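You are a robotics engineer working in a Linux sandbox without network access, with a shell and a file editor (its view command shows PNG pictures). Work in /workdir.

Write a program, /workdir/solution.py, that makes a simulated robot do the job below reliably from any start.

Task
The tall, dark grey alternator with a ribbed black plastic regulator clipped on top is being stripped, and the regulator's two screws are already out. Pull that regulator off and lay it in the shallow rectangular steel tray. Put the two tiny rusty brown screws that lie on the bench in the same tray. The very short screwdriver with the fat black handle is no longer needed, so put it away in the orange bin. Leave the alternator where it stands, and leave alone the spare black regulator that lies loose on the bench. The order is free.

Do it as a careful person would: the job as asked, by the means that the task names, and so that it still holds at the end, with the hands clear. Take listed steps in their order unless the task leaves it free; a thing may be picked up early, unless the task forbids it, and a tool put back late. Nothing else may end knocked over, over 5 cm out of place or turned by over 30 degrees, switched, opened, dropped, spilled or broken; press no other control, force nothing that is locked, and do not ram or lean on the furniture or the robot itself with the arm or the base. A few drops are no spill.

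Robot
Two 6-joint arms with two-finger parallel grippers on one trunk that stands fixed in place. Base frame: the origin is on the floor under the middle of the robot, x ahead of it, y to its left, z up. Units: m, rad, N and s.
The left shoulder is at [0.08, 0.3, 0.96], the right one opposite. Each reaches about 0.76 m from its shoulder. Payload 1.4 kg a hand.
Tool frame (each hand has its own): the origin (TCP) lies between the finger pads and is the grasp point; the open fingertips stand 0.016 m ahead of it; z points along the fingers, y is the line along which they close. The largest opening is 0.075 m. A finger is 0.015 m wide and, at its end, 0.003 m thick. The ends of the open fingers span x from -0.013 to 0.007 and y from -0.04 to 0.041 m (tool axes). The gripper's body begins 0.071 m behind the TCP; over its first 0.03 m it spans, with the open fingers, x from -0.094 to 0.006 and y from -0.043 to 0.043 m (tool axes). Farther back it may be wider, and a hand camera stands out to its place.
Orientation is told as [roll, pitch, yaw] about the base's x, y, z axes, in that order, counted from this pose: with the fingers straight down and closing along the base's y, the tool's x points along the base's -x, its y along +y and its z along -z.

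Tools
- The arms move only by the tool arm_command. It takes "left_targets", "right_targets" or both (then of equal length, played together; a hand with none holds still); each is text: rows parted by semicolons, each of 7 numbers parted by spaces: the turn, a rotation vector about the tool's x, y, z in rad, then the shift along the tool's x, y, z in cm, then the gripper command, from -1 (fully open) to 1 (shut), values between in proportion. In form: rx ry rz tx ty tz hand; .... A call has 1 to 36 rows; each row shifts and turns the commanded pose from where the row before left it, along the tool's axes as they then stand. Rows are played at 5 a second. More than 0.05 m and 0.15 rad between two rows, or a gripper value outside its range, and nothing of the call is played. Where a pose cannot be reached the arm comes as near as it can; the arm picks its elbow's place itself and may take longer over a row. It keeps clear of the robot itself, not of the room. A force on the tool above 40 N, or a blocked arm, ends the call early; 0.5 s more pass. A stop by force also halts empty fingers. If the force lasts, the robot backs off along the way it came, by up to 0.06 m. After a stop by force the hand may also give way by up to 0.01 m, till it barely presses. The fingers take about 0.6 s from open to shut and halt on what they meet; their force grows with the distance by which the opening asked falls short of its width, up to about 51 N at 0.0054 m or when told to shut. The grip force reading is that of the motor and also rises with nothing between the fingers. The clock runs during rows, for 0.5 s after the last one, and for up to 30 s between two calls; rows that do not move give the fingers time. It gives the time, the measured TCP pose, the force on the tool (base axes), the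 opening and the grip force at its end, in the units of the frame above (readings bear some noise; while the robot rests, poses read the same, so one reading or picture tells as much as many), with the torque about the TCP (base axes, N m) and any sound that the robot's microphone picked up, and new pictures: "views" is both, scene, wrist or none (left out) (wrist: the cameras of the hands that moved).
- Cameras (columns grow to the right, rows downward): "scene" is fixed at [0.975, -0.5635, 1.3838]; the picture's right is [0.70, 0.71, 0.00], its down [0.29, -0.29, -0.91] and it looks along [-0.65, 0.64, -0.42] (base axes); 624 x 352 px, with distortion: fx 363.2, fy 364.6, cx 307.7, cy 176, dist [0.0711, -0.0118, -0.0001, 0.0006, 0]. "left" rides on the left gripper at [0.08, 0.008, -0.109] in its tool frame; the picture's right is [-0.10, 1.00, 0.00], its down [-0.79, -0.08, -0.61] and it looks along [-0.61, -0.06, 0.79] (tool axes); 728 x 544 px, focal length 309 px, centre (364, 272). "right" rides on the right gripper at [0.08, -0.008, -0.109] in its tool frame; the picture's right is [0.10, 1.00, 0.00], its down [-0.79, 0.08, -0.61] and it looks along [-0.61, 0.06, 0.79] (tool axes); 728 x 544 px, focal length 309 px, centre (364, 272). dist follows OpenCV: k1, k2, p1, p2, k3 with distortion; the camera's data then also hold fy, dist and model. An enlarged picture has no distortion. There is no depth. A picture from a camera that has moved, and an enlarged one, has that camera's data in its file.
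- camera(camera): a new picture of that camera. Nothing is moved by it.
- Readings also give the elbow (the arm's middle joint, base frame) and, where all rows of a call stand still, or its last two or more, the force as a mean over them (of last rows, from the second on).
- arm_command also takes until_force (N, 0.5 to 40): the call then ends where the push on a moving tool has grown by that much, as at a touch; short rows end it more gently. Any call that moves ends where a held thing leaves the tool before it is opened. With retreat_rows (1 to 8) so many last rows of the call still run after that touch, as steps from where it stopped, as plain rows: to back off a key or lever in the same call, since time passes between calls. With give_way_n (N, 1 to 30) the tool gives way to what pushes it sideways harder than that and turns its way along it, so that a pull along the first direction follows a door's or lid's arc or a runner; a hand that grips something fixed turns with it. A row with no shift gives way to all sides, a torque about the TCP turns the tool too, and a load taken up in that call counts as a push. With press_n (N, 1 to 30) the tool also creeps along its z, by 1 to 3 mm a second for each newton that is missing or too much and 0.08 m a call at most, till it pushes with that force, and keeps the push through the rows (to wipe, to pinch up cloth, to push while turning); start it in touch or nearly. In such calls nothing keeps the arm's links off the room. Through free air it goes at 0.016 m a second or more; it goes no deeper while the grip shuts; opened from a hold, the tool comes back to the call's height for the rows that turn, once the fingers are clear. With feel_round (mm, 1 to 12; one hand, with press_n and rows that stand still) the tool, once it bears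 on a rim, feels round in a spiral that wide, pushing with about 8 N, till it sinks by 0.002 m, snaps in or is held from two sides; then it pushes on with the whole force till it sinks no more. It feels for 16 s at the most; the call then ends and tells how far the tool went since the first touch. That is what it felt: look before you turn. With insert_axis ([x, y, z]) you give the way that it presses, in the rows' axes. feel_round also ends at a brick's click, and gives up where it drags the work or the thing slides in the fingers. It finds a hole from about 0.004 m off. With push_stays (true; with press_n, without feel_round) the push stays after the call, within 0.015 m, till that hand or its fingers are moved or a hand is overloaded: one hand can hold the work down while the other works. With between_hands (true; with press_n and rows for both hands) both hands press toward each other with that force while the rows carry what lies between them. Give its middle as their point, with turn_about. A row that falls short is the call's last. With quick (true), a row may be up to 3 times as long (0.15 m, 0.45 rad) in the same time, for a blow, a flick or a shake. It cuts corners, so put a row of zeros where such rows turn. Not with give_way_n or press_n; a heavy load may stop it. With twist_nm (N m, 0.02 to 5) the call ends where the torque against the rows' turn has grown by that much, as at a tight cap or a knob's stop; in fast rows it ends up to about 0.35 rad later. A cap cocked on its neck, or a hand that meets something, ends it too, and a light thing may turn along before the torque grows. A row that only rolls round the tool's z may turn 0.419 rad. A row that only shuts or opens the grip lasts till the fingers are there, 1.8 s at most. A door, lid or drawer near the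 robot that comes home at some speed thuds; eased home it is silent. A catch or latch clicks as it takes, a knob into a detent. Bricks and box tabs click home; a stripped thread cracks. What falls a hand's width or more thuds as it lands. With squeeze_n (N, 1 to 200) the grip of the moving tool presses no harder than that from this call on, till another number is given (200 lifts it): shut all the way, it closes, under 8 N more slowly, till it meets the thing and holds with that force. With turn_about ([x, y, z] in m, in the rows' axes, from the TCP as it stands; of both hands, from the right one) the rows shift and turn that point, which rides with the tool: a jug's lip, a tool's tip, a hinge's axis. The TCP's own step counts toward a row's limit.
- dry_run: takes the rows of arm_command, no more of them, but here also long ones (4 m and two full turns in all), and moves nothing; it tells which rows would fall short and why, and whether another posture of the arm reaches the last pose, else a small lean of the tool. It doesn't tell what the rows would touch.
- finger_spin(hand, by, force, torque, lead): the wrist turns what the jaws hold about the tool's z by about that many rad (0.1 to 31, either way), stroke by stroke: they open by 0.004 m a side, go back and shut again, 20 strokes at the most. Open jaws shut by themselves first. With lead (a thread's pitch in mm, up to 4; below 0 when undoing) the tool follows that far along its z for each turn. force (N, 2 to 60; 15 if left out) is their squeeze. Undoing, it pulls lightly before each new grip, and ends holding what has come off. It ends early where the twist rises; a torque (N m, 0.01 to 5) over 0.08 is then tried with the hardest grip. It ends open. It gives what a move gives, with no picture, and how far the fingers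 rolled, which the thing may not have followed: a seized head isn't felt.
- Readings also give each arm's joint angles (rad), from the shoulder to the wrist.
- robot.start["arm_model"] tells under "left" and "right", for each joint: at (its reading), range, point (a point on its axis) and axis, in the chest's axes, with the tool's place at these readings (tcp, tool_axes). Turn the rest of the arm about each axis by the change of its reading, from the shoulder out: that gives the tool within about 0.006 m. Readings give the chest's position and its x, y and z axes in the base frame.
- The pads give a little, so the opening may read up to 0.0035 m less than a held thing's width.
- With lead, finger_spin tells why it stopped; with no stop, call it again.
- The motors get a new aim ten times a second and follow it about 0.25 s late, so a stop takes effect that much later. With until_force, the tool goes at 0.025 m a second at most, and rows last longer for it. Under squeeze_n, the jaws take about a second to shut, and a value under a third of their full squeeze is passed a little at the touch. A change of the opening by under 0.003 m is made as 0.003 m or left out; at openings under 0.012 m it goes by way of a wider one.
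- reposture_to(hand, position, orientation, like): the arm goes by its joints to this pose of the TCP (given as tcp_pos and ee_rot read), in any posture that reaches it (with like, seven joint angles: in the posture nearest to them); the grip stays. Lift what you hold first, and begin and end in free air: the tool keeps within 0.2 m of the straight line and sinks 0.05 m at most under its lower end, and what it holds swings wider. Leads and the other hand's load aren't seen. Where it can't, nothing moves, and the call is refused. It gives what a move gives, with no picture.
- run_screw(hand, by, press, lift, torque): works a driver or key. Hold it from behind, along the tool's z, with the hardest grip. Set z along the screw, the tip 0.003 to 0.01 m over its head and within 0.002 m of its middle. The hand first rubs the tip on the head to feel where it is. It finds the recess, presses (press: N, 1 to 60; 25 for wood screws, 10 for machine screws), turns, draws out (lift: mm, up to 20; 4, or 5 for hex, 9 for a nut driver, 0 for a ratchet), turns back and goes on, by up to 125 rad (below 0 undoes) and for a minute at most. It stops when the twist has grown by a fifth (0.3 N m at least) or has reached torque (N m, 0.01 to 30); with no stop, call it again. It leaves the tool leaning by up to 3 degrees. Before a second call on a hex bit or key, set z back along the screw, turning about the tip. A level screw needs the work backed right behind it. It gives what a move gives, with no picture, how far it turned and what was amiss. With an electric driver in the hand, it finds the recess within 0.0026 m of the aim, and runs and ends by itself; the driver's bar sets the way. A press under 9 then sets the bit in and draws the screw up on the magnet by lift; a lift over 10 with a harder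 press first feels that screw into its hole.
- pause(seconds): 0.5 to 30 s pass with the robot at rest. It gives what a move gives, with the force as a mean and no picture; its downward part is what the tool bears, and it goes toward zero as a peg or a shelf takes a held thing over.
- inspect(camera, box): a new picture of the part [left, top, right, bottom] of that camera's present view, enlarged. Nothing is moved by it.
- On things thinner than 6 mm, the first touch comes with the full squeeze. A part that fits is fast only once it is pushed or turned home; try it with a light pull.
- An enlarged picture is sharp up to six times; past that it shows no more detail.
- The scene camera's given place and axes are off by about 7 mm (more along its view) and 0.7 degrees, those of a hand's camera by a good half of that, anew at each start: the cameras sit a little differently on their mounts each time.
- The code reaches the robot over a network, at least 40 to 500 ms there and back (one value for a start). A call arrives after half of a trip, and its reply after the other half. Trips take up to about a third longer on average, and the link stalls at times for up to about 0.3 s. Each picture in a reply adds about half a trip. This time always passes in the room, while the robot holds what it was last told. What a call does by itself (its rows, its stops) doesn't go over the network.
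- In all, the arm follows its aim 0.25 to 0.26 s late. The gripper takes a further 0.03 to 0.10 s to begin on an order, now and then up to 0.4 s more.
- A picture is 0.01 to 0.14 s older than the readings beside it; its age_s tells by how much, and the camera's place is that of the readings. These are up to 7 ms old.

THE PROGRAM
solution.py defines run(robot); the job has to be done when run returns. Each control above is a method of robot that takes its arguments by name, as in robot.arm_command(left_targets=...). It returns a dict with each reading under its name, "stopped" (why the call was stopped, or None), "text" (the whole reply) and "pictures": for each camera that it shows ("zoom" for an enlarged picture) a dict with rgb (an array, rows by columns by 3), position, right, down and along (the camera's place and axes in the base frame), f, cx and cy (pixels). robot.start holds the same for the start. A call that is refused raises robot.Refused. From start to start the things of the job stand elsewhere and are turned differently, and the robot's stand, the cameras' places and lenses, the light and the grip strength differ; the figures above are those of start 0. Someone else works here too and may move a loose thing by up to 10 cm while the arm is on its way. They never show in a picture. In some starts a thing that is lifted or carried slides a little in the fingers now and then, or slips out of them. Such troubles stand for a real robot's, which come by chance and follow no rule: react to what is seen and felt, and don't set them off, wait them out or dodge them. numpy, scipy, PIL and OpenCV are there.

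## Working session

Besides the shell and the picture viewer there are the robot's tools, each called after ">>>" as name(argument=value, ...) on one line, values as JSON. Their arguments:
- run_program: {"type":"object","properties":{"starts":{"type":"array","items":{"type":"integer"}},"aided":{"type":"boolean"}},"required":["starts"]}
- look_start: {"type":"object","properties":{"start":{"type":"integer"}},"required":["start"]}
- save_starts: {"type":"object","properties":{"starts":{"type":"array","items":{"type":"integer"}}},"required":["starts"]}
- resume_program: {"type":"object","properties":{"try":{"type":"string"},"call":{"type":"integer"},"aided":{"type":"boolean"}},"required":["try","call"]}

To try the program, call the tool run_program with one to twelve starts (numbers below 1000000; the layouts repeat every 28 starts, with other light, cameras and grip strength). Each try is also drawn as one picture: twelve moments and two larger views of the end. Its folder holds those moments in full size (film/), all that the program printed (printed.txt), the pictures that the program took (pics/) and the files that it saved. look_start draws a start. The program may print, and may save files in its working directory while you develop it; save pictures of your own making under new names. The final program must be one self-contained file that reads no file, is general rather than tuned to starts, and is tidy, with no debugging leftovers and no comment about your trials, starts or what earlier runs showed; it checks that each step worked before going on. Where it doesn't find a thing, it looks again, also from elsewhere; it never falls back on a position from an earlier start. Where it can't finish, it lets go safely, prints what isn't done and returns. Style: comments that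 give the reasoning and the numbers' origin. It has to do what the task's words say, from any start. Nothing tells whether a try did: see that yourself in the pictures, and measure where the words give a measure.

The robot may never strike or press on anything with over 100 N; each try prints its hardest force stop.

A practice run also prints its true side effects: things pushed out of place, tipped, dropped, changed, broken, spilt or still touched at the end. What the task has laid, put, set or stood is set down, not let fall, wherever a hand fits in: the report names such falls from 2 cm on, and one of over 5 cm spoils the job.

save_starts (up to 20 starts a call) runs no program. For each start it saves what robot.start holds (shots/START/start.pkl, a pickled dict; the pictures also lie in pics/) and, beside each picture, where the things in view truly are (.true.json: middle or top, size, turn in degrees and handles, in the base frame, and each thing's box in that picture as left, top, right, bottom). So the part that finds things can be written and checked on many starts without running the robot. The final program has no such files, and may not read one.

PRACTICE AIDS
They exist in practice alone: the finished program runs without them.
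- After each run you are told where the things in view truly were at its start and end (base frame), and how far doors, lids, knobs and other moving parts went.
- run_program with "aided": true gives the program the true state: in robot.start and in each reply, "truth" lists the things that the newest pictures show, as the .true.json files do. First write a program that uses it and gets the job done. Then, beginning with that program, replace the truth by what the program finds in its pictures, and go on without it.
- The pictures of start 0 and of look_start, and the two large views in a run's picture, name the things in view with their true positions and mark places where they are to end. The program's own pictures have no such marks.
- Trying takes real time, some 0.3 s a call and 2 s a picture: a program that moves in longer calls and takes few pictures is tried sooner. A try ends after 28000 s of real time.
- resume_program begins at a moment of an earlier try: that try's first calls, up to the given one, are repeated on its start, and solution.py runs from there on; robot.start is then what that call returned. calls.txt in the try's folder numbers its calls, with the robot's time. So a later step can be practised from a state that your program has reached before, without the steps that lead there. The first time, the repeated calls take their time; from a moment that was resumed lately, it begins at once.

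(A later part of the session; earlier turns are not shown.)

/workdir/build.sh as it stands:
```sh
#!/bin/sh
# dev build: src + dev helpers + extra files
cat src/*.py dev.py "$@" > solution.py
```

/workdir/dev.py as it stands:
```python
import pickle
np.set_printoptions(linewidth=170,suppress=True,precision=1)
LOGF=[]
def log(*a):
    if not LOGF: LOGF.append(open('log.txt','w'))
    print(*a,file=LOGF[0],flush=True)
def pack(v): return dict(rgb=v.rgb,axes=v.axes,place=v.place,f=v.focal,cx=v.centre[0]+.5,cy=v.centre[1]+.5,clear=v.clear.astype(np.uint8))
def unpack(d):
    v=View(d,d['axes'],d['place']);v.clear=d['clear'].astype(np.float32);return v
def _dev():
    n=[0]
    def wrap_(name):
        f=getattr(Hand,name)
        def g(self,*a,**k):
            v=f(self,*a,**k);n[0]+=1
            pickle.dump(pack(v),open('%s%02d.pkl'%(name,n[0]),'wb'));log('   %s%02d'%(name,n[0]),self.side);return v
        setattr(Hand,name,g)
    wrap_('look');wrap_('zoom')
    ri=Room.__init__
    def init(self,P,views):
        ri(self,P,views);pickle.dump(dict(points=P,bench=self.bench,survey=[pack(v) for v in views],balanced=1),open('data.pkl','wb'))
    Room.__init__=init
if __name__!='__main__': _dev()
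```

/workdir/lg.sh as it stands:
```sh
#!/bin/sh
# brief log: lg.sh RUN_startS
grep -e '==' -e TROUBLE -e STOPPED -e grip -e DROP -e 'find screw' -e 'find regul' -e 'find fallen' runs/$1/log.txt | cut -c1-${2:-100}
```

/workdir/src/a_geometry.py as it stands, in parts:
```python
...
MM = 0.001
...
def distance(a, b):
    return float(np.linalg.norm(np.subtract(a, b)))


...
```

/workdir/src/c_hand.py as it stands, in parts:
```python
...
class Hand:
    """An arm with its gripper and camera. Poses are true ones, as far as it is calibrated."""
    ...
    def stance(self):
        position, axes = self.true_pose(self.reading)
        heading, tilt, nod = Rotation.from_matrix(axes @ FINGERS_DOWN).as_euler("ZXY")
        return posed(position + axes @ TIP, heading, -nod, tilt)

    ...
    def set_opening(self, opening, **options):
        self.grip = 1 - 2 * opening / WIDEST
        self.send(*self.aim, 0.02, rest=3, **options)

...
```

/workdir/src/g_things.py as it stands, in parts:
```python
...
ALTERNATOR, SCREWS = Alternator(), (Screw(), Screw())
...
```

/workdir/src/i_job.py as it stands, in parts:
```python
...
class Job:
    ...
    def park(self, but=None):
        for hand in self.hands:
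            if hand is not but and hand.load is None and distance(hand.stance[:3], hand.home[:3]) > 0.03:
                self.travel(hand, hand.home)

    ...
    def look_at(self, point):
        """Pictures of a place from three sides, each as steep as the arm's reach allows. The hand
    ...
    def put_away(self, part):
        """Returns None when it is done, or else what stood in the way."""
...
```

View /workdir/v/a.png

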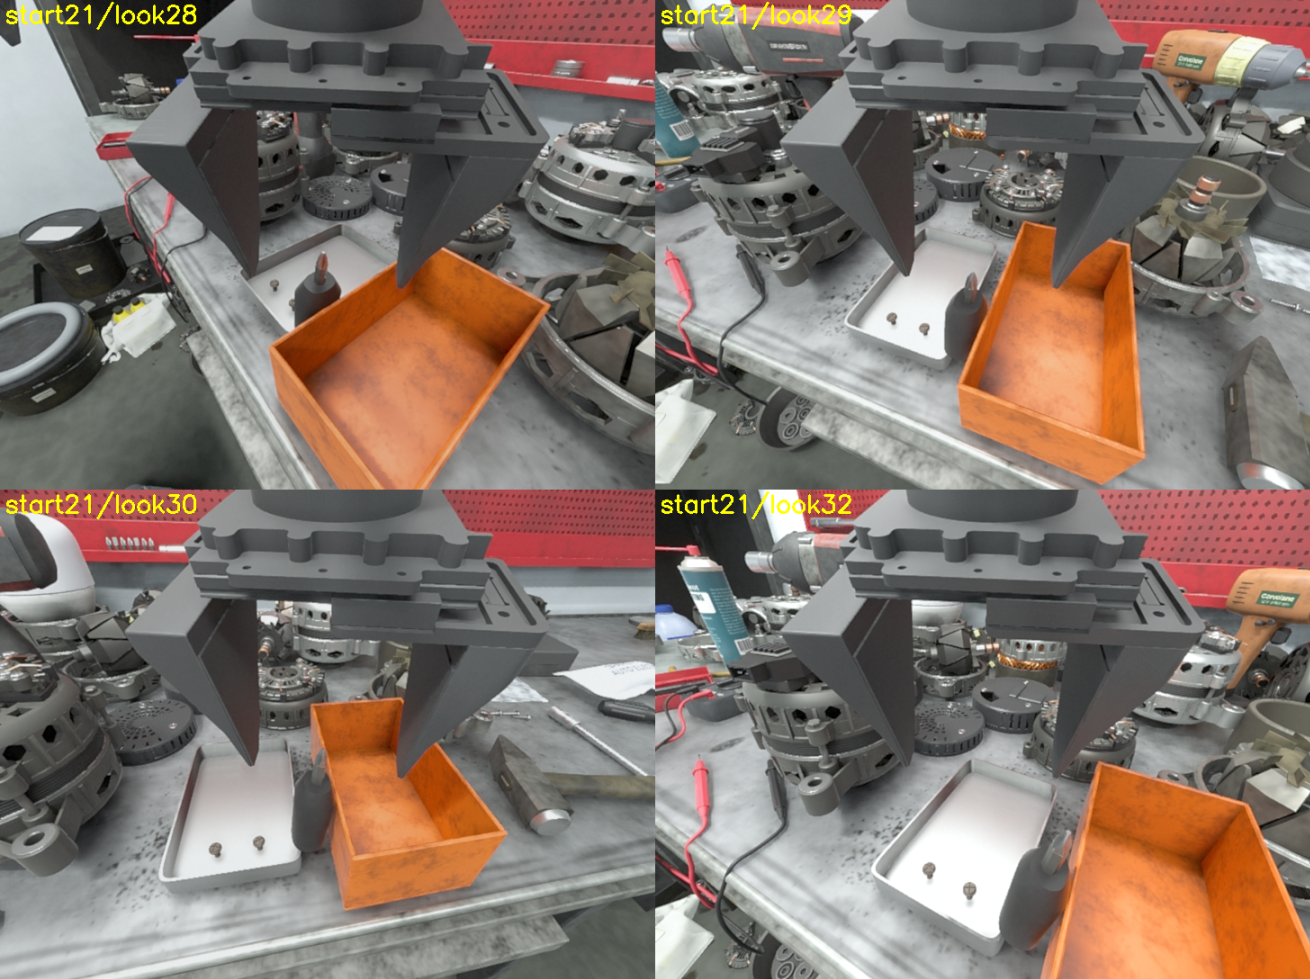

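```bash
cd /workdir && sed -n 1,62p runs/027_start19/log.txt | cut -c1-150; echo; sed -n 8,60p runs/027_start20/log.txt | grep -v creep | cut -c1-150
```

```text
calibrated 981 0.26
bench 0.8813
  find steel tray 14 0.38 [555 -80 902] [0 0 0] | 0.22 [536 -81 902] [0 0 0] | 0.22 [496 -80 902] [0 0 0]
  find orange bin 14 0.34 [ 537 -204  949] [0 0 0] | 0.16 [ 489 -206  949] [-1  0  0] | 0.16 [ 475 -204  949] [-2  0  0]
  find regulator on the alternator 14 0.23 [ 532   79 1022] [12  0  0] | 0.07 [ 721   53 1023] [179   0   0] | 0.05 [ 644 -324 1023] [150   0   0]
  find screwdriver 14 0.76 [572 282 897] [1 0 0] | 0.45 [609 209 897] [-48   0   0] | 0.29 [572 327 897] [-14   0   0]
  find screw 14 0.88 [449 -29 889] [0 0 0] | 0.88 [447  18 889] [0 0 0] | 0.76 [450 -29 885] [0 0 0]
  find screw 14 0.88 [447  18 889] [0 0 0] | 0.76 [449  19 885] [0 0 0] | 0.27 [ 508 -342  889] [0 0 0]
== screw
  stance right (array([433. , -63.1, 992.7,  64.9,  20. ,   0. ]), 'room 81.6')
   step right [433.  -63.1 992.7  64.9  20.    0. ] [ 0.  -2.9  1.3] 75.1 [-9.4 -5.4 -5.9]
   look01 right
  stance right (array([418.1, -50.5, 992.7,  34.9,  20. ,   0. ]), 'room 81.7')
   step right [418.1 -50.5 992.7  34.9  20.    0. ] [ 2.  -0.8 -5. ] 75.1 [5.7 3.6 1.6]
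   look02 right
  stance right (array([411.5, -32.2, 992.7,   4.9,  20. ,   0. ]), 'room 82.5')
   step right [411.5 -32.2 992.7   4.9  20.    0. ] [ 1.1 -0.5  2. ] 75.1 [4.1 4.7 3. ]
   look03 right
  find steel tray 3 0.64 [554 -79 902] [0 0 0] | 0.64 [554 -79 902] [0 0 0] | 0.25 [535 -79 902] [0 0 0]
  find screw 3 1.32 [448 -28 889] [0 0 0] | 1.24 [450 -27 885] [0 0 0] | 0.21 [597 -29 885] [0 0 0]
  stance right (array([450.4, -26.3, 883.6,  35. ,  27. ,   0. ]), 'room 11.4')
  stance right (array([450.4, -26.3, 883.6,  35. ,  27. ,   0. ]), 'room 11.4')
   step right [435.6 -36.7 919.2  35.   27.    0. ] [-1.6  1.4 -5.9] 23.7 [2.7 3.  1.4]
   look04 right
  find steel tray 1 0.51 [555 -79 902] [0 0 0] | 0.51 [555 -79 902] [0 0 0] | 0.26 [494 -79 902] [0 0 0]
  find orange bin 1 
   zoom05 right
  find screw 1 0.72 [452  27 885] [0 0 0] | 0.53 [496  34 885] [0 0 0] | 0.50 [492  30 889] [0 0 0]
  stance right (array([432.1, -62.1, 992.7,  65. ,  20. ,   0. ]), 'room 82.6')
   step right [432.1 -62.1 992.7  65.   20.    0. ] [-1.   0.3  1.3] 23.7 [-9.8 -4.2 -7.2]
   look06 right
  stance right (array([417.2, -49.6, 992.7,  35. ,  20. ,   0. ]), 'room 82.7')
   step right [417.2 -49.6 992.7  35.   20.    0. ] [ 2.  -1.3 -5.4] 75.1 [3.6 2.2 1.3]
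   look07 right
  stance right (array([410.5, -31.3, 992.7,   5. ,  20. ,   0. ]), 'room 82.8')
   step right [410.5 -31.3 992.7   5.   20.    0. ] [ 2.1 -1.6  2.1] 75.1 [3.  2.1 2. ]
   look08 right
  find steel tray 3 0.64 [554 -80 902] [0 0 0] | 0.64 [554 -80 902] [0 0 0] | 0.25 [535 -80 902] [0 0 0]
  find screw 3 0.78 [497  38 885] [0 0 0] | 0.71 [494  34 889] [0 0 0] | 0.21 [599  43 885] [0 0 0]
  stance right (array([500.9,  39.3, 886. ,  17.7,  69. ,   0. ]), 'room 5.3')
   step right [465.4  27.9 900.3  17.7  69.    0. ] [3.5 0.6 4.5] 23.7 [ 1.3 -0.8  3.3]
   look09 right
   creep [ 32.1  10.7 -18.8] [-2.6 -1.3 -4.7] [ 1.3 -0.8  3.3]
   creep [ 24.5   2.6 -10.2] [ 0.2  1.  -0.4] [-2.4 -3.2  0.7]
   creep [18.6 -0.4 -0.6] [2.5 0.7 0.3] [-3.3 -2.4  1.3]
   creep [12.   0.7 -0.9] [ 2.4  1.4 -0.6] [-3.5 -2.   1.3]
   creep [ 5.2 -1.  -1.7] [ 2.2  0.4 -2.3] [-5.5 -4.7  1. ]
   creep [ 3.6 -1.1  0.3] [ 5.2 -0.6 -1.9] [-6.6 -4.5  2.1]
   creep [ 3.3 -1.1  0.5] [ 8.1 -1.6 -1.5] [-9.9 -5.9  3.1]
   creep [ 3.2 -1.   0.6] [ 8.9 -2.6 -1.1] [-10.7  -5.3   1.2]
   creep [ 3.2 -1.1  0.5] [ 9.  -3.5 -0.5] [-10.2  -5.6   3.3]
  grip 0.0 [-11.5  -5.4   2.3]
   step right [465.4  27.9 900.3  17.7  69.    0. ] [ 3.   0.  -5.1] 24.1 [ 5.1  3.8 -1.9]
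TROUBLE the fingers shut to 0.0 mm at the screw
== screw
  stance right (array([476.1, -12.9, 980.6,  67.7,  30. ,   0. ]), 'room 51.6')
  route 22 2
   step right [470.2  18.5 924.9  29.2  59.8  -0.4] [-2.5  0.6 -8.2] 24.1 [ 0.6  1.6 -2.8]
   step right [476.1 -12.9 980.6  67.7  30.    0. ] [-0.6  3.   2.3] 24.1 [2.5 2.9 1.9]
   look10 right
  stance right (array([453.5,   4.4, 980.6,  37.7,  30. ,   0. ]), 'room 63.8')
   step right [453.5   4.4 980.6  37.7  30.    0. ] [ 1.8 -1.3 -7.4] 75.1 [3.8 1.7 0.7]

  find screw 14 0.76 [ 459 -122  880] [0 0 0] | 0.75 [ 457 -121  884] [0 0 0] | 0.29 [ 525 -435  884] [0 0 0]
== screw
  stance right (array([ 437.2, -118. ,  986.9,   58.3,   20. ,    0. ]), 'room 75.1')
   step right [ 437.2 -118.   986.9   58.3   20.     0. ] [ 0.2 -3.7  0.8] 74.9 [-7.5 -3.7 -4.5]
   look01 right
  stance right (array([431.9, -99.5, 989.8,  28.3,  15. ,   0. ]), 'room 82.8')
   step right [431.9 -99.5 989.8  28.3  15.    0. ] [-0.  -1.7  1.6] 74.9 [-8.3 -4.9 -5.1]
   look02 right
  stance right (array([419.4, -84.9, 986.9,  -1.7,  20. ,   0. ]), 'room 80.9')
   step right [419.4 -84.9 986.9  -1.7  20.    0. ] [ 1.5 -1.1 -5.3] 74.9 [4.7 3.8 2.7]
   look03 right
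  find steel tray 3 0.62 [ 558 -127  897] [0 0 0] | 0.62 [ 558 -127  897] [1 0 0] | 0.24 [ 534 -103  897] [90  0  0]
  find screw 3 1.31 [456 -87 884] [0 0 0] | 1.20 [458 -86 880] [0 0 0] | 0.22 [541 -14 880] [0 0 0]
  stance right (array([459.3, -85.9, 878.2,  18.3,  33. ,   0. ]), 'room 12.2')
  stance right (array([459.3, -85.9, 878.2,  18.3,  33. ,   0. ]), 'room 12.2')
   step right [438.6 -92.7 911.8  18.3  33.    0. ] [-0.5  1.5 -4.1] 23.8 [4.  3.9 0.5]
   look04 right
  find steel tray 1 0.41 [ 561 -126  897] [1 0 0] | 0.30 [ 701 -166  897] [-11   0   0] | 0.22 [ 491 -140  897] [0 0 0]
  find orange bin 1 0.24 [ 538 -250  944] [5 0 0] | 0.20 [ 547 -249  944] [5 0 0] | 0.14 [ 528 -251  944] [5 0 0]
   zoom05 right
  find screw 1 0.92 [470 -31 884] [0 0 0] | 0.92 [477 -26 880] [0 0 0] | 0.19 [ 470 -119  884] [0 0 0]
  stance right (array([ 436.2, -119. ,  986.9,   58.3,   20. ,    0. ]), 'room 74.3')
   step right [ 436.2 -119.   986.9   58.3   20.     0. ] [-1.9  1.4  0.7] 23.8 [-6.8 -1.8 -3.6]
   look06 right
  stance right (array([ 430.9, -100.5,  989.8,   28.3,   15. ,    0. ]), 'room 82.2')
   step right [ 430.9 -100.5  989.8   28.3   15.     0. ] [-0.2 -2.   1.8] 74.9 [-9.2 -6.9 -5. ]
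   look07 right
  stance right (array([418.4, -85.9, 986.9,  -1.7,  20. ,   0. ]), 'room 81.8')
   step right [418.4 -85.9 986.9  -1.7  20.    0. ] [ 1.6 -0.5 -4.8] 74.9 [ 2.4  0.7 -0.1]
   look08 right
  find steel tray 3 0.61 [ 558 -128  897] [0 0 0] | 0.61 [ 558 -128  897] [0 0 0] | 0.24 [ 538 -128  897] [0 0 0]
  find screw 3 0.87 [475 -27 880] [0 0 0] | 0.87 [473 -29 884] [0 0 0] | 0.24 [591 -78 884] [0 0 0]
  stance right (array([478.2, -24.9, 878.7,  33.3,  39. ,   0. ]), 'room 15.9')
   step right [457.2 -38.7 909.7  33.3  39.    0. ] [ 2.  -1.1 -1.7] 23.8 [5.1 3.6 1.4]
   look09 right
  find steel tray 1 0.47 [ 554 -127  897] [1 0 0] | 0.46 [ 555 -127  897] [1 0 0] | 0.22 [ 525 -128  897] [1 0 0]
  find orange bin 1 
   zoom10 right
  find screw 1 1.40 [471 -31 884] [0 0 0] | 1.39 [478 -26 880] [0 0 0] | 0.20 [553 -27 884] [0 0 0]
   sideways 0.9
  grip 11.9 [-2.5 -1.1  2.8]
   lift [ -3.1  -0.2 -11.3] 11.9 [-0.2 -1.1 -2.7]
  stance right (array([ 521.1, -144.2,  888.4,    0.2,   40.2,    0. ]), 'room 13.2')
  route 47 2
   step right [495.1 -76.5 932.6  19.1  39.1   0.1] [-2.8  2.9 -8.6] 11.9 [-0.2 -0.3 -2.3]
   step right [ 521.1 -144.2  931.4    0.2   40.2    0. ] [-0.7  3.8 -4.5] 11.9 [6.4 3.5 0.9]
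   look11 right
```

```bash
cd /workdir && head -5 runs/027_start21/calls.txt | cut -c1-200; grep -n '281\.' runs/027_start21/calls.txt | cut -c1-200; cat >> dev.py <<'EOF'

# state dumps for the resume harness: state_CALL.pkl
def _things():
    d={n:o for n,o in globals().items() if isinstance(o,Thing)};d.update(S0=SCREWS[0],S1=SCREWS[1]);return d
class _Robot:
    def __init__(s,r): s.r=r;s.n=0;s.start=r.start;s.Refused=r.Refused
    def __getattr__(s,k):
        def f(**a):
            s.n+=1;return getattr(s.r,k)(**a)
        return f
def dump_state(job,tag):
    class P(pickle.Pickler):
        def persistent_id(s,o):
            if isinstance(o,type) and o.__module__==__name__ and o.__name__ in globals(): return ('g',o.__name__)
            if isinstance(o,Thing): return ('t',next(n for n,t in _things().items() if t is o))
            if isinstance(o,View): return ('v',next((i for i,v in enumerate(job.room.first_views) if v is o),0))
            if isinstance(o,_Robot): return ('r',0)
    n=job.hands[0].robot.n;P(open('state%03d.pkl'%n,'wb')).dump(job);log('STATE',n,tag)
def load_state(folder,n,robot=None):
    vs=[unpack(x) for x in pickle.load(open(folder+'/data.pkl','rb'))['survey']]
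    class U(pickle.Unpickler):
        def persistent_load(s,p): return {'g':globals(),'t':_things(),'v':vs,'r':[robot]}[p[0]][p[1]]
    job=U(open(folder+'/state%03d.pkl'%n,'rb')).load();job.room.views=job.room.first_views;return job
def _dev2():
    global run
    r0,adv,pk=run,Job.advance,Job.pick
    run=lambda robot:r0(_Robot(robot))
    def advance(job,part): dump_state(job,'advance '+part.name);return adv(job,part)
    def pick(job,hand,part,form): pk(job,hand,part,form);dump_state(job,'picked %s %s'%(part.name,hand.side))
    Job.advance,Job.pick=advance,pick
if __name__!='__main__': _dev2()
EOF
cat > exp_state.py <<'EOF'

# dev: resume from a dumped state; res.txt = "RUN_startS call part-name [drop mm] [stop]"
def run(robot):
    a=open('/workdir/res.txt').read().split();rb=_Robot(robot);rb.n=int(a[1]);log('RES',a)
    folder='/workdir/runs/'+a[0];job=load_state(folder,int(a[1]),rb)
    open('data.pkl','wb').write(open(folder+'/data.pkl','rb').read())
    part=_things()[a[2]]
    if 'drop' in a:
        at=float(a[a.index('drop')+1])*MM;mv=Hand.move;done=[0]
        def move(self,stance,speed=0.12,**o):
            if self.load is not None and done[0]>=0:
                d=distance(self.stance[:3],stance[:3])
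                if done[0]+d>at:
                    r=mv(self,self.stance+(stance-self.stance)*(at-done[0])/d,speed,**o);done[0]=-1
                    print('DROP at',self.stance[:3]*1e3);log('DROP at',self.stance[:3]*1e3)
                    self.set_opening(min(self.reading.opening+.012,.075));self.robot.pause(seconds=.5)
                    return {**r,'stopped':'dev drop'}
                done[0]+=d
            return mv(self,stance,speed,**o)
        Hand.move=move
    if 'stop' in a:
        try: job.advance(part)
        except Trouble as t: log('TROUBLE',t)
        dump_state(job,'fell');job.look_at(job.room.poses[part]);return
    print(job.put_away(part));job.park()
EOF
./build.sh
```

```text
1 1.6 s arm_command
2 3.2 s arm_command
3 4.8 s arm_command
4 6.7 s arm_command
5 8.8 s arm_command
140:140 281.4 s arm_command
```

>>> run_program(starts=[23,24,25,26,27])

```text
start 23: the program ran to its end; ended at 447 s after 270 calls; force stops 0; side effects: none; picture: runs/028_start23/film.png
truly, at the start (base frame, m): worn regulator middle [0.598, 0.036, 1.022], turned -78.0 degrees; steel parts tray top [0.61, -0.125, 0.883], turned 0.0 degrees; steel parts tray middle [0.61, -0.125, 0.891], turned 0.0 degrees; regulator screw middle [0.506, -0.095, 0.886], turned 151.0 degrees; stubby screwdriver middle [0.645, 0.237, 0.896], turned -90.0 degrees; orange parts bin middle [0.59, -0.25, 0.915], turned 0.0 degrees; red test lead middle [0.501, 0.185, 0.831]; black test lead middle [0.501, 0.154, 0.806]; red test probe middle [0.534, 0.151, 0.885], turned -22.0 degrees; red tool tin middle [0.571, 0.413, 0.892], turned -19.0 degrees; cross-peen hammer middle [0.56, -0.535, 0.894], turned -102.0 degrees; multimeter dial middle [0.653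, 0.312, 0.915], turned to 0.0 degrees (shut -100.0, open 100.0); red tin lid middle [0.591, 0.469, 0.892], turned to 180.0 degrees (shut 0.0, open 180.0); digital multimeter middle [0.662, 0.313, 0.901], turned -86.0 degrees; black test probe middle [0.569, 0.089, 0.885], turned -26.0 degrees; small bench drawer middle [0.644, -0.225, 0.753], slid to 0.0 (shut 0.0, open 0.32)
truly, at the end (base frame, m): worn regulator middle [0.63, -0.124, 0.898], turned -92.0 degrees; steel parts tray top [0.61, -0.125, 0.883], turned 0.0 degrees; regulator screw middle [0.563, -0.104, 0.89], turned 144.0 degrees; steel parts tray middle [0.61, -0.125, 0.891], turned 0.0 degrees; regulator screw middle [0.561, -0.14, 0.89], turned 125.0 degrees; stubby screwdriver middle [0.589, -0.249, 0.899], turned -90.0 degrees; orange parts bin middle [0.59, -0.25, 0.915], turned 0.0 degrees; red test probe middle [0.534, 0.151, 0.885], turned -23.0 degrees; red test lead middle [0.501, 0.186, 0.831]; red tool tin middle [0.571, 0.413, 0.892], turned -19.0 degrees; cross-peen hammer middle [0.56, -0.535, 0.894], turned -102.0 degrees; multimeter dial middle [0.653, 0.312, 0.915], turned to 0.0 degrees (shut -100.0, open 100.0); black test lead middle [0.502, 0.154, 0.806]; red tin lid middle [0.591, 0.469, 0.892], turned to 180.0 degrees (shut 0.0, open 180.0); black test probe middle [0.57, 0.088, 0.885], turned -27.0 degrees; digital multimeter middle [0.662, 0.313, 0.901], turned -86.0 degrees
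truly, parts that move: multimeter dial turns from -100 (shut) to 100 (open) degrees: 0 at the start, 0 to 0 on the way, 0 at the end; red tin lid turns from 0 (shut) to 180 (open) degrees: 180 at the start, 180 to 180 on the way, 180 at the end; small bench drawer slides from 0 (shut) to 320 (open) mm: 0 at the start, 0 to 0 on the way, 0 at the end; wrench socket turns from 0 (shut) to 360 (open) degrees: 0 at the start, 0 to 0 on the way, 0 at the end; wrench trigger slides from 0 (shut) to 7 (open) mm: -0 at the start, -0 to -0 on the way, -0 at the end; wrench direction switch slides from -3 (shut) to 3 (open) mm: -3 at the start, -3 to -3 on the way, -3 at the end; yellow hold button slides from 0 (shut) to 2 (open) mm: -0 at the start, -0 to -0 on the way, -0 at the end; battery release button slides from 0 (shut) to 2 (open) mm: -0 at the start, -0 to -0 on the way, -0 at the end

start 24: the program ran to its end; ended at 368 s after 203 calls; force stops 0; side effects: none; picture: runs/028_start24/film.png
truly, at the start (base frame, m): worn regulator middle [0.548, 0.036, 1.022], turned -78.0 degrees; regulator screw middle [0.46, -0.118, 0.886], turned -35.0 degrees; steel parts tray middle [0.56, -0.125, 0.891], turned 0.0 degrees; regulator screw middle [0.467, -0.07, 0.886], turned -102.0 degrees; stubby screwdriver middle [0.595, 0.237, 0.896], turned -90.0 degrees; orange parts bin middle [0.54, -0.25, 0.915], turned 0.0 degrees; red test lead middle [0.451, 0.185, 0.831]; red tool tin middle [0.521, 0.413, 0.892], turned -19.0 degrees; cross bit middle [0.513, 0.424, 0.89], turned -105.0 degrees; black test lead middle [0.451, 0.154, 0.806]; red test probe middle [0.484, 0.151, 0.885], turned -22.0 degrees; multimeter dial middle [0.603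, 0.312, 0.915], turned to 0.0 degrees (shut -100.0, open 100.0); digital multimeter middle [0.612, 0.313, 0.901], turned -86.0 degrees; red tin lid middle [0.541, 0.469, 0.892], turned to 180.0 degrees (shut 0.0, open 180.0); black test probe middle [0.519, 0.089, 0.885], turned -26.0 degrees; cross-peen hammer middle [0.51, -0.535, 0.894], turned -102.0 degrees
truly, at the end (base frame, m): worn regulator middle [0.576, -0.126, 0.898], turned -90.0 degrees; steel parts tray top [0.56, -0.125, 0.883], turned 0.0 degrees; regulator screw middle [0.509, -0.105, 0.888], turned 52.0 degrees; steel parts tray middle [0.56, -0.125, 0.891], turned 0.0 degrees; regulator screw middle [0.515, -0.141, 0.89], turned -82.0 degrees; stubby screwdriver middle [0.538, -0.248, 0.899], turned -89.0 degrees; orange parts bin middle [0.54, -0.25, 0.915], turned 0.0 degrees; red test probe middle [0.484, 0.151, 0.885], turned -22.0 degrees; red tool tin middle [0.521, 0.413, 0.892], turned -19.0 degrees; cross-peen hammer middle [0.51, -0.535, 0.894], turned -102.0 degrees; red test lead middle [0.451, 0.185, 0.831]; multimeter dial middle [0.603, 0.312, 0.915], turned to 0.0 degrees (shut -100.0, open 100.0); red tin lid middle [0.541, 0.469, 0.892], turned to 180.0 degrees (shut 0.0, open 180.0); digital multimeter middle [0.612, 0.313, 0.901], turned -86.0 degrees; black test lead middle [0.451, 0.154, 0.806]; black test probe middle [0.519, 0.089, 0.885], turned -26.0 degrees
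truly, parts that move: multimeter dial turns from -100 (shut) to 100 (open) degrees: 0 at the start, 0 to 0 on the way, 0 at the end; red tin lid turns from 0 (shut) to 180 (open) degrees: 180 at the start, 180 to 180 on the way, 180 at the end; wrench socket turns from 0 (shut) to 360 (open) degrees: 0 at the start, 0 to 0 on the way, 0 at the end; yellow hold button slides from 0 (shut) to 2 (open) mm: -0 at the start, -0 to -0 on the way, -0 at the end; wrench trigger slides from 0 (shut) to 7 (open) mm: -0 at the start, -0 to -0 on the way, -0 at the end; small bench drawer slides from 0 (shut) to 320 (open) mm: 0 at the start, 0 to 0 on the way, 0 at the end; wrench direction switch slides from -3 (shut) to 3 (open) mm: -3 at the start, -3 to -3 on the way, -3 at the end; battery release button slides from 0 (shut) to 2 (open) mm: -0 at the start, -0 to -0 on the way, -0 at the end

start 25: the program ran to its end; ended at 586 s after 326 calls; force stops 0; side effects: stubby screwdriver on the floor; alternator regulator on the floor; alternator screw on the floor; alternator screw on the floor; parts tray was pushed out of place; alternator regulator was dropped, not set down; picture: runs/028_start25/film.png
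truly, at the start (base frame, m): worn regulator middle [0.598, 0.036, 1.022], turned -78.0 degrees; steel parts tray top [0.61, -0.125, 0.883], turned 0.0 degrees; regulator screw middle [0.511, -0.079, 0.886], turned 75.0 degrees; steel parts tray middle [0.61, -0.125, 0.891], turned 0.0 degrees; regulator screw middle [0.503, -0.047, 0.886], turned -170.0 degrees; stubby screwdriver middle [0.645, 0.237, 0.896], turned -90.0 degrees; orange parts bin middle [0.59, -0.25, 0.915], turned 0.0 degrees; red test lead middle [0.501, 0.185, 0.831]; black test lead middle [0.501, 0.154, 0.806]; red test probe middle [0.534, 0.151, 0.885], turned -22.0 degrees; red tool tin middle [0.571, 0.413, 0.892], turned -19.0 degrees; cross-peen hammer middle [0.56, -0.535, 0.894], turned -102.0 degrees; multimeter dial middle [0.653, 0.312, 0.915], turned to 0.0 degrees (shut -100.0, open 100.0); red tin lid middle [0.591, 0.469, 0.892], turned to 180.0 degrees (shut 0.0, open 180.0); digital multimeter middle [0.662, 0.313, 0.901], turned -86.0 degrees; black test probe middle [0.569, 0.089, 0.885], turned -26.0 degrees
truly, at the end (base frame, m): worn regulator middle [0.299, 0.186, 0.014], turned -159.0 degrees; steel parts tray top [0.666, 0.081, 0.003], turned 42.0 degrees; steel parts tray middle [0.666, 0.081, 0.011], turned 42.0 degrees; orange parts bin middle [0.59, -0.25, 0.915], turned 0.0 degrees; cross bit middle [0.563, 0.41, 0.89], turned -103.0 degrees; red test probe middle [0.534, 0.151, 0.885], turned -22.0 degrees; cross bit middle [0.563, 0.424, 0.89], turned -105.0 degrees; red tool tin middle [0.571, 0.413, 0.892], turned -19.0 degrees; red test lead middle [0.502, 0.185, 0.831]; cross-peen hammer middle [0.56, -0.535, 0.894], turned -102.0 degrees; flat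 bit middle [0.602, 0.396, 0.89], turned -113.0 degrees; flat bit middle [0.601, 0.407, 0.89], turned -117.0 degrees; multimeter dial middle [0.653, 0.312, 0.915], turned to 0.0 degrees (shut -100.0, open 100.0); red tin lid middle [0.591, 0.469, 0.892], turned to 180.0 degrees (shut 0.0, open 180.0); black test lead middle [0.502, 0.157, 0.804]; black test probe middle [0.568, 0.09, 0.885], turned -29.0 degrees
truly, parts that move: multimeter dial turns from -100 (shut) to 100 (open) degrees: 0 at the start, 0 to 0 on the way, 0 at the end; red tin lid turns from 0 (shut) to 180 (open) degrees: 180 at the start, 180 to 180 on the way, 180 at the end; small bench drawer slides from 0 (shut) to 320 (open) mm: 0 at the start, 0 to 0 on the way, -0 at the end; wrench socket turns from 0 (shut) to 360 (open) degrees: 0 at the start, 0 to 0 on the way, 0 at the end; wrench direction switch slides from -3 (shut) to 3 (open) mm: -3 at the start, -3 to -3 on the way, -3 at the end; wrench trigger slides from 0 (shut) to 7 (open) mm: -0 at the start, -0 to -0 on the way, -0 at the end; yellow hold button slides from 0 (shut) to 2 (open) mm: -0 at the start, -0 to -0 on the way, -0 at the end; battery release button slides from 0 (shut) to 2 (open) mm: -0 at the start, -0 to -0 on the way, -0 at the end
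Not done: the screw into the steel tray: the left arm does not reach [0.3 0.2 1.1].
Not done: the screw into the steel tray: the left arm does not reach [0.3 0.2 1.1].
Not done: the screwdriver into the orange bin: the left arm does not reach [0.3 0.2 1.1].
Not done: the regulator into the steel tray: the left arm does not reach [0.3 0.2 1.1].

start 26: the program ran to its end; ended at 1000 s after 486 calls; force stops 0; side effects: none; picture: runs/028_start26/film.png
truly, at the start (base frame, m): worn regulator middle [0.598, 0.086, 1.022], turned -78.0 degrees; steel parts tray top [0.61, -0.075, 0.883], turned 0.0 degrees; regulator screw middle [0.51, -0.027, 0.886], turned -143.0 degrees; steel parts tray middle [0.61, -0.075, 0.891], turned 0.0 degrees; stubby screwdriver middle [0.645, 0.287, 0.896], turned -90.0 degrees; orange parts bin middle [0.59, -0.2, 0.915], turned 0.0 degrees; red test lead middle [0.501, 0.235, 0.831]; black test lead middle [0.501, 0.204, 0.806]; red test probe middle [0.534, 0.201, 0.885], turned -22.0 degrees; cross-peen hammer middle [0.56, -0.485, 0.894], turned -102.0 degrees; red tool tin middle [0.571, 0.463, 0.892], turned -19.0 degrees; black test probe middle [0.569, 0.139, 0.885], turned -26.0 degrees; cross bit middle [0.563, 0.474, 0.89], turned -105.0 degrees; multimeter dial middle [0.653, 0.362, 0.915], turned to 0.0 degrees (shut -100.0, open 100.0); digital multimeter middle [0.662, 0.363, 0.901], turned -86.0 degrees; red tin lid middle [0.591, 0.519, 0.892], turned to 180.0 degrees (shut 0.0, open 180.0)
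truly, at the end (base frame, m): worn regulator middle [0.62, -0.082, 0.898], turned -86.0 degrees; steel parts tray top [0.608, -0.081, 0.883], turned 3.0 degrees; regulator screw middle [0.569, -0.097, 0.89], turned -159.0 degrees; steel parts tray middle [0.608, -0.081, 0.891], turned 3.0 degrees; stubby screwdriver middle [0.588, -0.2, 0.899], turned -89.0 degrees; orange parts bin middle [0.59, -0.2, 0.915], turned 0.0 degrees; red test probe middle [0.534, 0.201, 0.885], turned -22.0 degrees; red test lead middle [0.501, 0.235, 0.831]; cross-peen hammer middle [0.56, -0.485, 0.894], turned -102.0 degrees; black test lead middle [0.501, 0.204, 0.806]; cross bit middle [0.563, 0.46, 0.89], turned -103.0 degrees; black test probe middle [0.569, 0.139, 0.885], turned -26.0 degrees; red tool tin middle [0.571, 0.463, 0.892], turned -19.0 degrees; cross bit middle [0.563, 0.474, 0.89], turned -105.0 degrees; flat bit middle [0.602, 0.446, 0.89], turned -113.0 degrees; multimeter dial middle [0.653, 0.362, 0.915], turned to 0.0 degrees (shut -100.0, open 100.0)
truly, parts that move: multimeter dial turns from -100 (shut) to 100 (open) degrees: 0 at the start, 0 to 0 on the way, 0 at the end; red tin lid turns from 0 (shut) to 180 (open) degrees: 180 at the start, 180 to 180 on the way, 180 at the end; small bench drawer slides from 0 (shut) to 320 (open) mm: 0 at the start, 0 to 0 on the way, 0 at the end; wrench socket turns from 0 (shut) to 360 (open) degrees: 0 at the start, 0 to 0 on the way, 0 at the end; wrench direction switch slides from -3 (shut) to 3 (open) mm: -3 at the start, -3 to -3 on the way, -3 at the end; yellow hold button slides from 0 (shut) to 2 (open) mm: -0 at the start, -0 to -0 on the way, -0 at the end; wrench trigger slides from 0 (shut) to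 7 (open) mm: -0 at the start, -0 to -0 on the way, -0 at the end; battery release button slides from 0 (shut) to 2 (open) mm: -0 at the start, -0 to -0 on the way, -0 at the end
Not done: the screw into the steel tray: the screw was not found.

start 27: the program ran to its end; ended at 496 s after 254 calls; force stops 0; side effects: none; picture: runs/028_start27/film.png
truly, at the start (base frame, m): worn regulator middle [0.498, -0.014, 1.022], turned -78.0 degrees; regulator screw middle [0.402, -0.073, 0.886], turned 105.0 degrees; steel parts tray middle [0.51, -0.175, 0.891], turned 0.0 degrees; regulator screw middle [0.402, -0.123, 0.886], turned -46.0 degrees; stubby screwdriver middle [0.545, 0.187, 0.896], turned -90.0 degrees; orange parts bin middle [0.491, -0.3, 0.915], turned 0.0 degrees; red tool tin middle [0.471, 0.363, 0.892], turned -19.0 degrees; red test lead middle [0.401, 0.135, 0.831]; red tin lid middle [0.491, 0.419, 0.892], turned to 180.0 degrees (shut 0.0, open 180.0); black test lead middle [0.401, 0.104, 0.806]; red test probe middle [0.434, 0.101, 0.885], turned -22.0 degrees; cross-peen hammer middle [0.46, -0.585, 0.894], turned -102.0 degrees; multimeter dial middle [0.553, 0.262, 0.915], turned to 0.0 degrees (shut -100.0, open 100.0); digital multimeter middle [0.562, 0.263, 0.901], turned -86.0 degrees; small bench drawer middle [0.544, -0.275, 0.753], slid to 0.0 (shut 0.0, open 0.32); black test probe middle [0.469, 0.039, 0.885], turned -26.0 degrees
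truly, at the end (base frame, m): worn regulator middle [0.522, -0.173, 0.898], turned -92.0 degrees; steel parts tray top [0.51, -0.175, 0.883], turned 0.0 degrees; regulator screw middle [0.475, -0.191, 0.888], turned 69.0 degrees; steel parts tray middle [0.51, -0.175, 0.891], turned 0.0 degrees; regulator screw middle [0.462, -0.157, 0.89], turned -73.0 degrees; stubby screwdriver middle [0.551, 0.197, 0.896], turned -85.0 degrees; orange parts bin middle [0.491, -0.3, 0.915], turned 0.0 degrees; cross bit middle [0.463, 0.36, 0.89], turned -103.0 degrees; cross bit middle [0.463, 0.374, 0.89], turned -105.0 degrees; red tool tin middle [0.471, 0.363, 0.892], turned -19.0 degrees; flat bit middle [0.502, 0.346, 0.89], turned -113.0 degrees; flat bit middle [0.501, 0.357, 0.89], turned -117.0 degrees; red tin lid middle [0.491, 0.419, 0.892], turned to 180.0 degrees (shut 0.0, open 180.0); multimeter dial middle [0.553, 0.262, 0.915], turned to 0.0 degrees (shut -100.0, open 100.0); yellow hold button middle [0.578, 0.284, 0.912], slid to -0.0 (shut 0.0, open 0.002); digital multimeter middle [0.562, 0.263, 0.901], turned -86.0 degrees
truly, parts that move: red tin lid turns from 0 (shut) to 180 (open) degrees: 180 at the start, 180 to 180 on the way, 180 at the end; multimeter dial turns from -100 (shut) to 100 (open) degrees: 0 at the start, 0 to 0 on the way, 0 at the end; small bench drawer slides from 0 (shut) to 320 (open) mm: 0 at the start, 0 to 0 on the way, 0 at the end; wrench socket turns from 0 (shut) to 360 (open) degrees: 0 at the start, 0 to 0 on the way, 0 at the end; yellow hold button slides from 0 (shut) to 2 (open) mm: -0 at the start, -0 to -0 on the way, -0 at the end; wrench direction switch slides from -3 (shut) to 3 (open) mm: -3 at the start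, -3 to -3 on the way, -3 at the end; wrench trigger slides from 0 (shut) to 7 (open) mm: -0 at the start, -0 to -0 on the way, -0 at the end; battery release button slides from 0 (shut) to 2 (open) mm: -0 at the start, -0 to -0 on the way, -0 at the end
Not done: the screwdriver into the orange bin: the fingers met something at the screwdriver.
```

```bash
cd /workdir; ./lg.sh 028_start25 150 | head -60; grep -c . runs/028_start25/log.txt
```

```text
  find regulator on the alternator 14 0.23 [ 585   38 1015] [13  0  0] | 0.06 [ 599  443 1013] [30  0  0] | 0.05 [ 607  410 1016] [27  0  0]
  find screwdriver 14 0.73 [632 240 889] [-1  0  0] | 0.41 [ 598 -183  889] [-1  0  0] | 0.29 [536 442 889] [-22   0   0]
  find screw 14 0.90 [511 -74 881] [0 0 0] | 0.89 [515 -72 877] [0 0 0] | 0.89 [504 -42 881] [0 0 0]
  find screw 14 0.89 [504 -42 881] [0 0 0] | 0.82 [507 -41 877] [0 0 0] | 0.45 [482 231 877] [0 0 0]
== screw
  find screw 3 1.32 [510 -74 881] [0 0 0] | 1.19 [512 -73 877] [0 0 0] | 0.28 [610  10 881] [0 0 0]
  find screw 1 1.24 [520 -73 881] [0 0 0] | 0.86 [517 -36 877] [0 0 0] | 0.84 [526 -71 877] [0 0 0]
  grip 8.6 [-4.9 -1.5  0.9]
== screw
  find screw 3 1.05 [ 568 -136  881] [0 0 0] | 0.74 [ 572 -134  877] [0 0 0] | 0.31 [684 -70 881] [0 0 0]
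== screw
  find screw 3 1.26 [504 -41 881] [0 0 0] | 1.08 [506 -40 877] [0 0 0] | 0.25 [482  68 877] [0 0 0]
  find screw 1 1.39 [509 -39 877] [0 0 0] | 1.39 [506 -41 881] [0 0 0] | 0.31 [563 -45 881] [0 0 0]
  grip 8.6 [0.1 0.2 0.9]
== screw
  find screw 3 1.07 [565 -97 881] [0 0 0] | 0.81 [569 -96 877] [0 0 0] | 0.29 [706  46 877] [0 0 0]
== screwdriver
  find screwdriver 3 1.01 [632 241 889] [0 0 0] | 1.01 [632 241 889] [0 0 0] | 0.18 [632 285 889] [-2  0  0]
  find screwdriver 1 1.17 [630 241 889] [-1  0  0] | 1.16 [630 241 889] [-2  0  0] | 0.26 [677 193 889] [-14   0   0]
  grip 25.9 [ 5.2 -1.   0.9]
== screwdriver
  find screwdriver 3 0.85 [518 -39 889] [-10   0   0] | 0.71 [517 -39 889] [-9  0  0] | 0.23 [588  59 889] [65  0  0]
  find screwdriver 1 0.89 [516 -40 889] [-8  0  0] | 0.86 [516 -40 889] [-9  0  0] | 0.13 [519 -96 889] [22  0  0]
  grip 25.9 [2.9 0.6 1.5]
STOPPED stopped in row 11 (right hand): the held thing left the tool; the commanded pose is now the measured one 260.3
TROUBLE the screwdriver slipped out of the fingers
== screwdriver
  find screwdriver 3 0.43 [ 631 -138  889] [13  0  0] | 0.42 [ 631 -136  889] [12  0  0] | 0.24 [ 569 -182  889] [1 0 0]
TROUBLE the left arm does not reach [0.3 0.2 1.1]
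== screwdriver
  find screwdriver 3 0.43 [ 630 -138  889] [13  0  0] | 0.19 [ 576 -182  889] [1 0 0] | 0.19 [ 570 -185  889] [-9  0  0]
TROUBLE the left arm does not reach [0.3 0.2 1.1]
== regulator
  find regulator on the alternator 3 0.38 [ 583   37 1018] [12  0  0] | 0.25 [ 589   40 1015] [11  0  0] | 0.07 [ 748  -48 1017] [-163    0    0]
  find regulator on the alternator 1 0.49 [ 585   36 1018] [12  0  0] | 0.42 [ 593   37 1016] [12  0  0] | 0.13 [ 627   39 1013] [9 0 0]
  grip 40.8 [2.8 2.5 0. ]
TROUBLE the regulator met something on its way down
== regulator
TROUBLE the regulator met something on its way down
== screw
  find screw 3 0.29 [ 646 -139  877] [0 0 0] | 0.28 [ 642 -141  881] [0 0 0] | 0.27 [ 626 -119  877] [0 0 0]
TROUBLE the left arm does not reach [0.3 0.2 1.1]
== screw
  find screw 3 0.41 [600  13 881] [0 0 0] | 0.36 [602  20 877] [0 0 0] | 0.33 [ 646 -138  877] [0 0 0]
TROUBLE the left arm does not reach [0.3 0.2 1.1]
== screw
  find screw 3 0.38 [ 647 -139  877] [0 0 0] | 0.33 [ 642 -140  881] [0 0 0] | 0.32 [651  -4 881] [0 0 0]
TROUBLE the left arm does not reach [0.3 0.2 1.1]
== screw
  find screw 3 0.38 [ 647 -138  877] [0 0 0] | 0.31 [620   8 881] [0 0 0] | 0.30 [ 643 -140  881] [0 0 0]
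TROUBLE the left arm does not reach [0.3 0.2 1.1]
== screwdriver
  find screwdriver 3 0.20 [ 584 -302  889] [0 0 0] | 0.18 [ 685 -187  889] [21  0  0] | 0.14 [ 691 -196  889] [26  0  0]
TROUBLE the left arm does not reach [0.3 0.2 1.1]
== screwdriver
  find screwdriver 3 0.19 [ 585 -302  889] [0 0 0] | 0.16 [ 686 -186  889] [24  0  0] | 0.12 [ 663 -201  889] [0 0 0]
TROUBLE the left arm does not reach [0.3 0.2 1.1]
== regulator
  find regulator on the alternator 3 0.10 [ 694  147 1020] [33  8  7] | 0.07 [ 698 -103 1015] [156  16   4] | 0.07 [ 667  115 1024] [29  4  4]
  find regulator 3 0.03 [498 -25 896] [-9  0  0]
495
```

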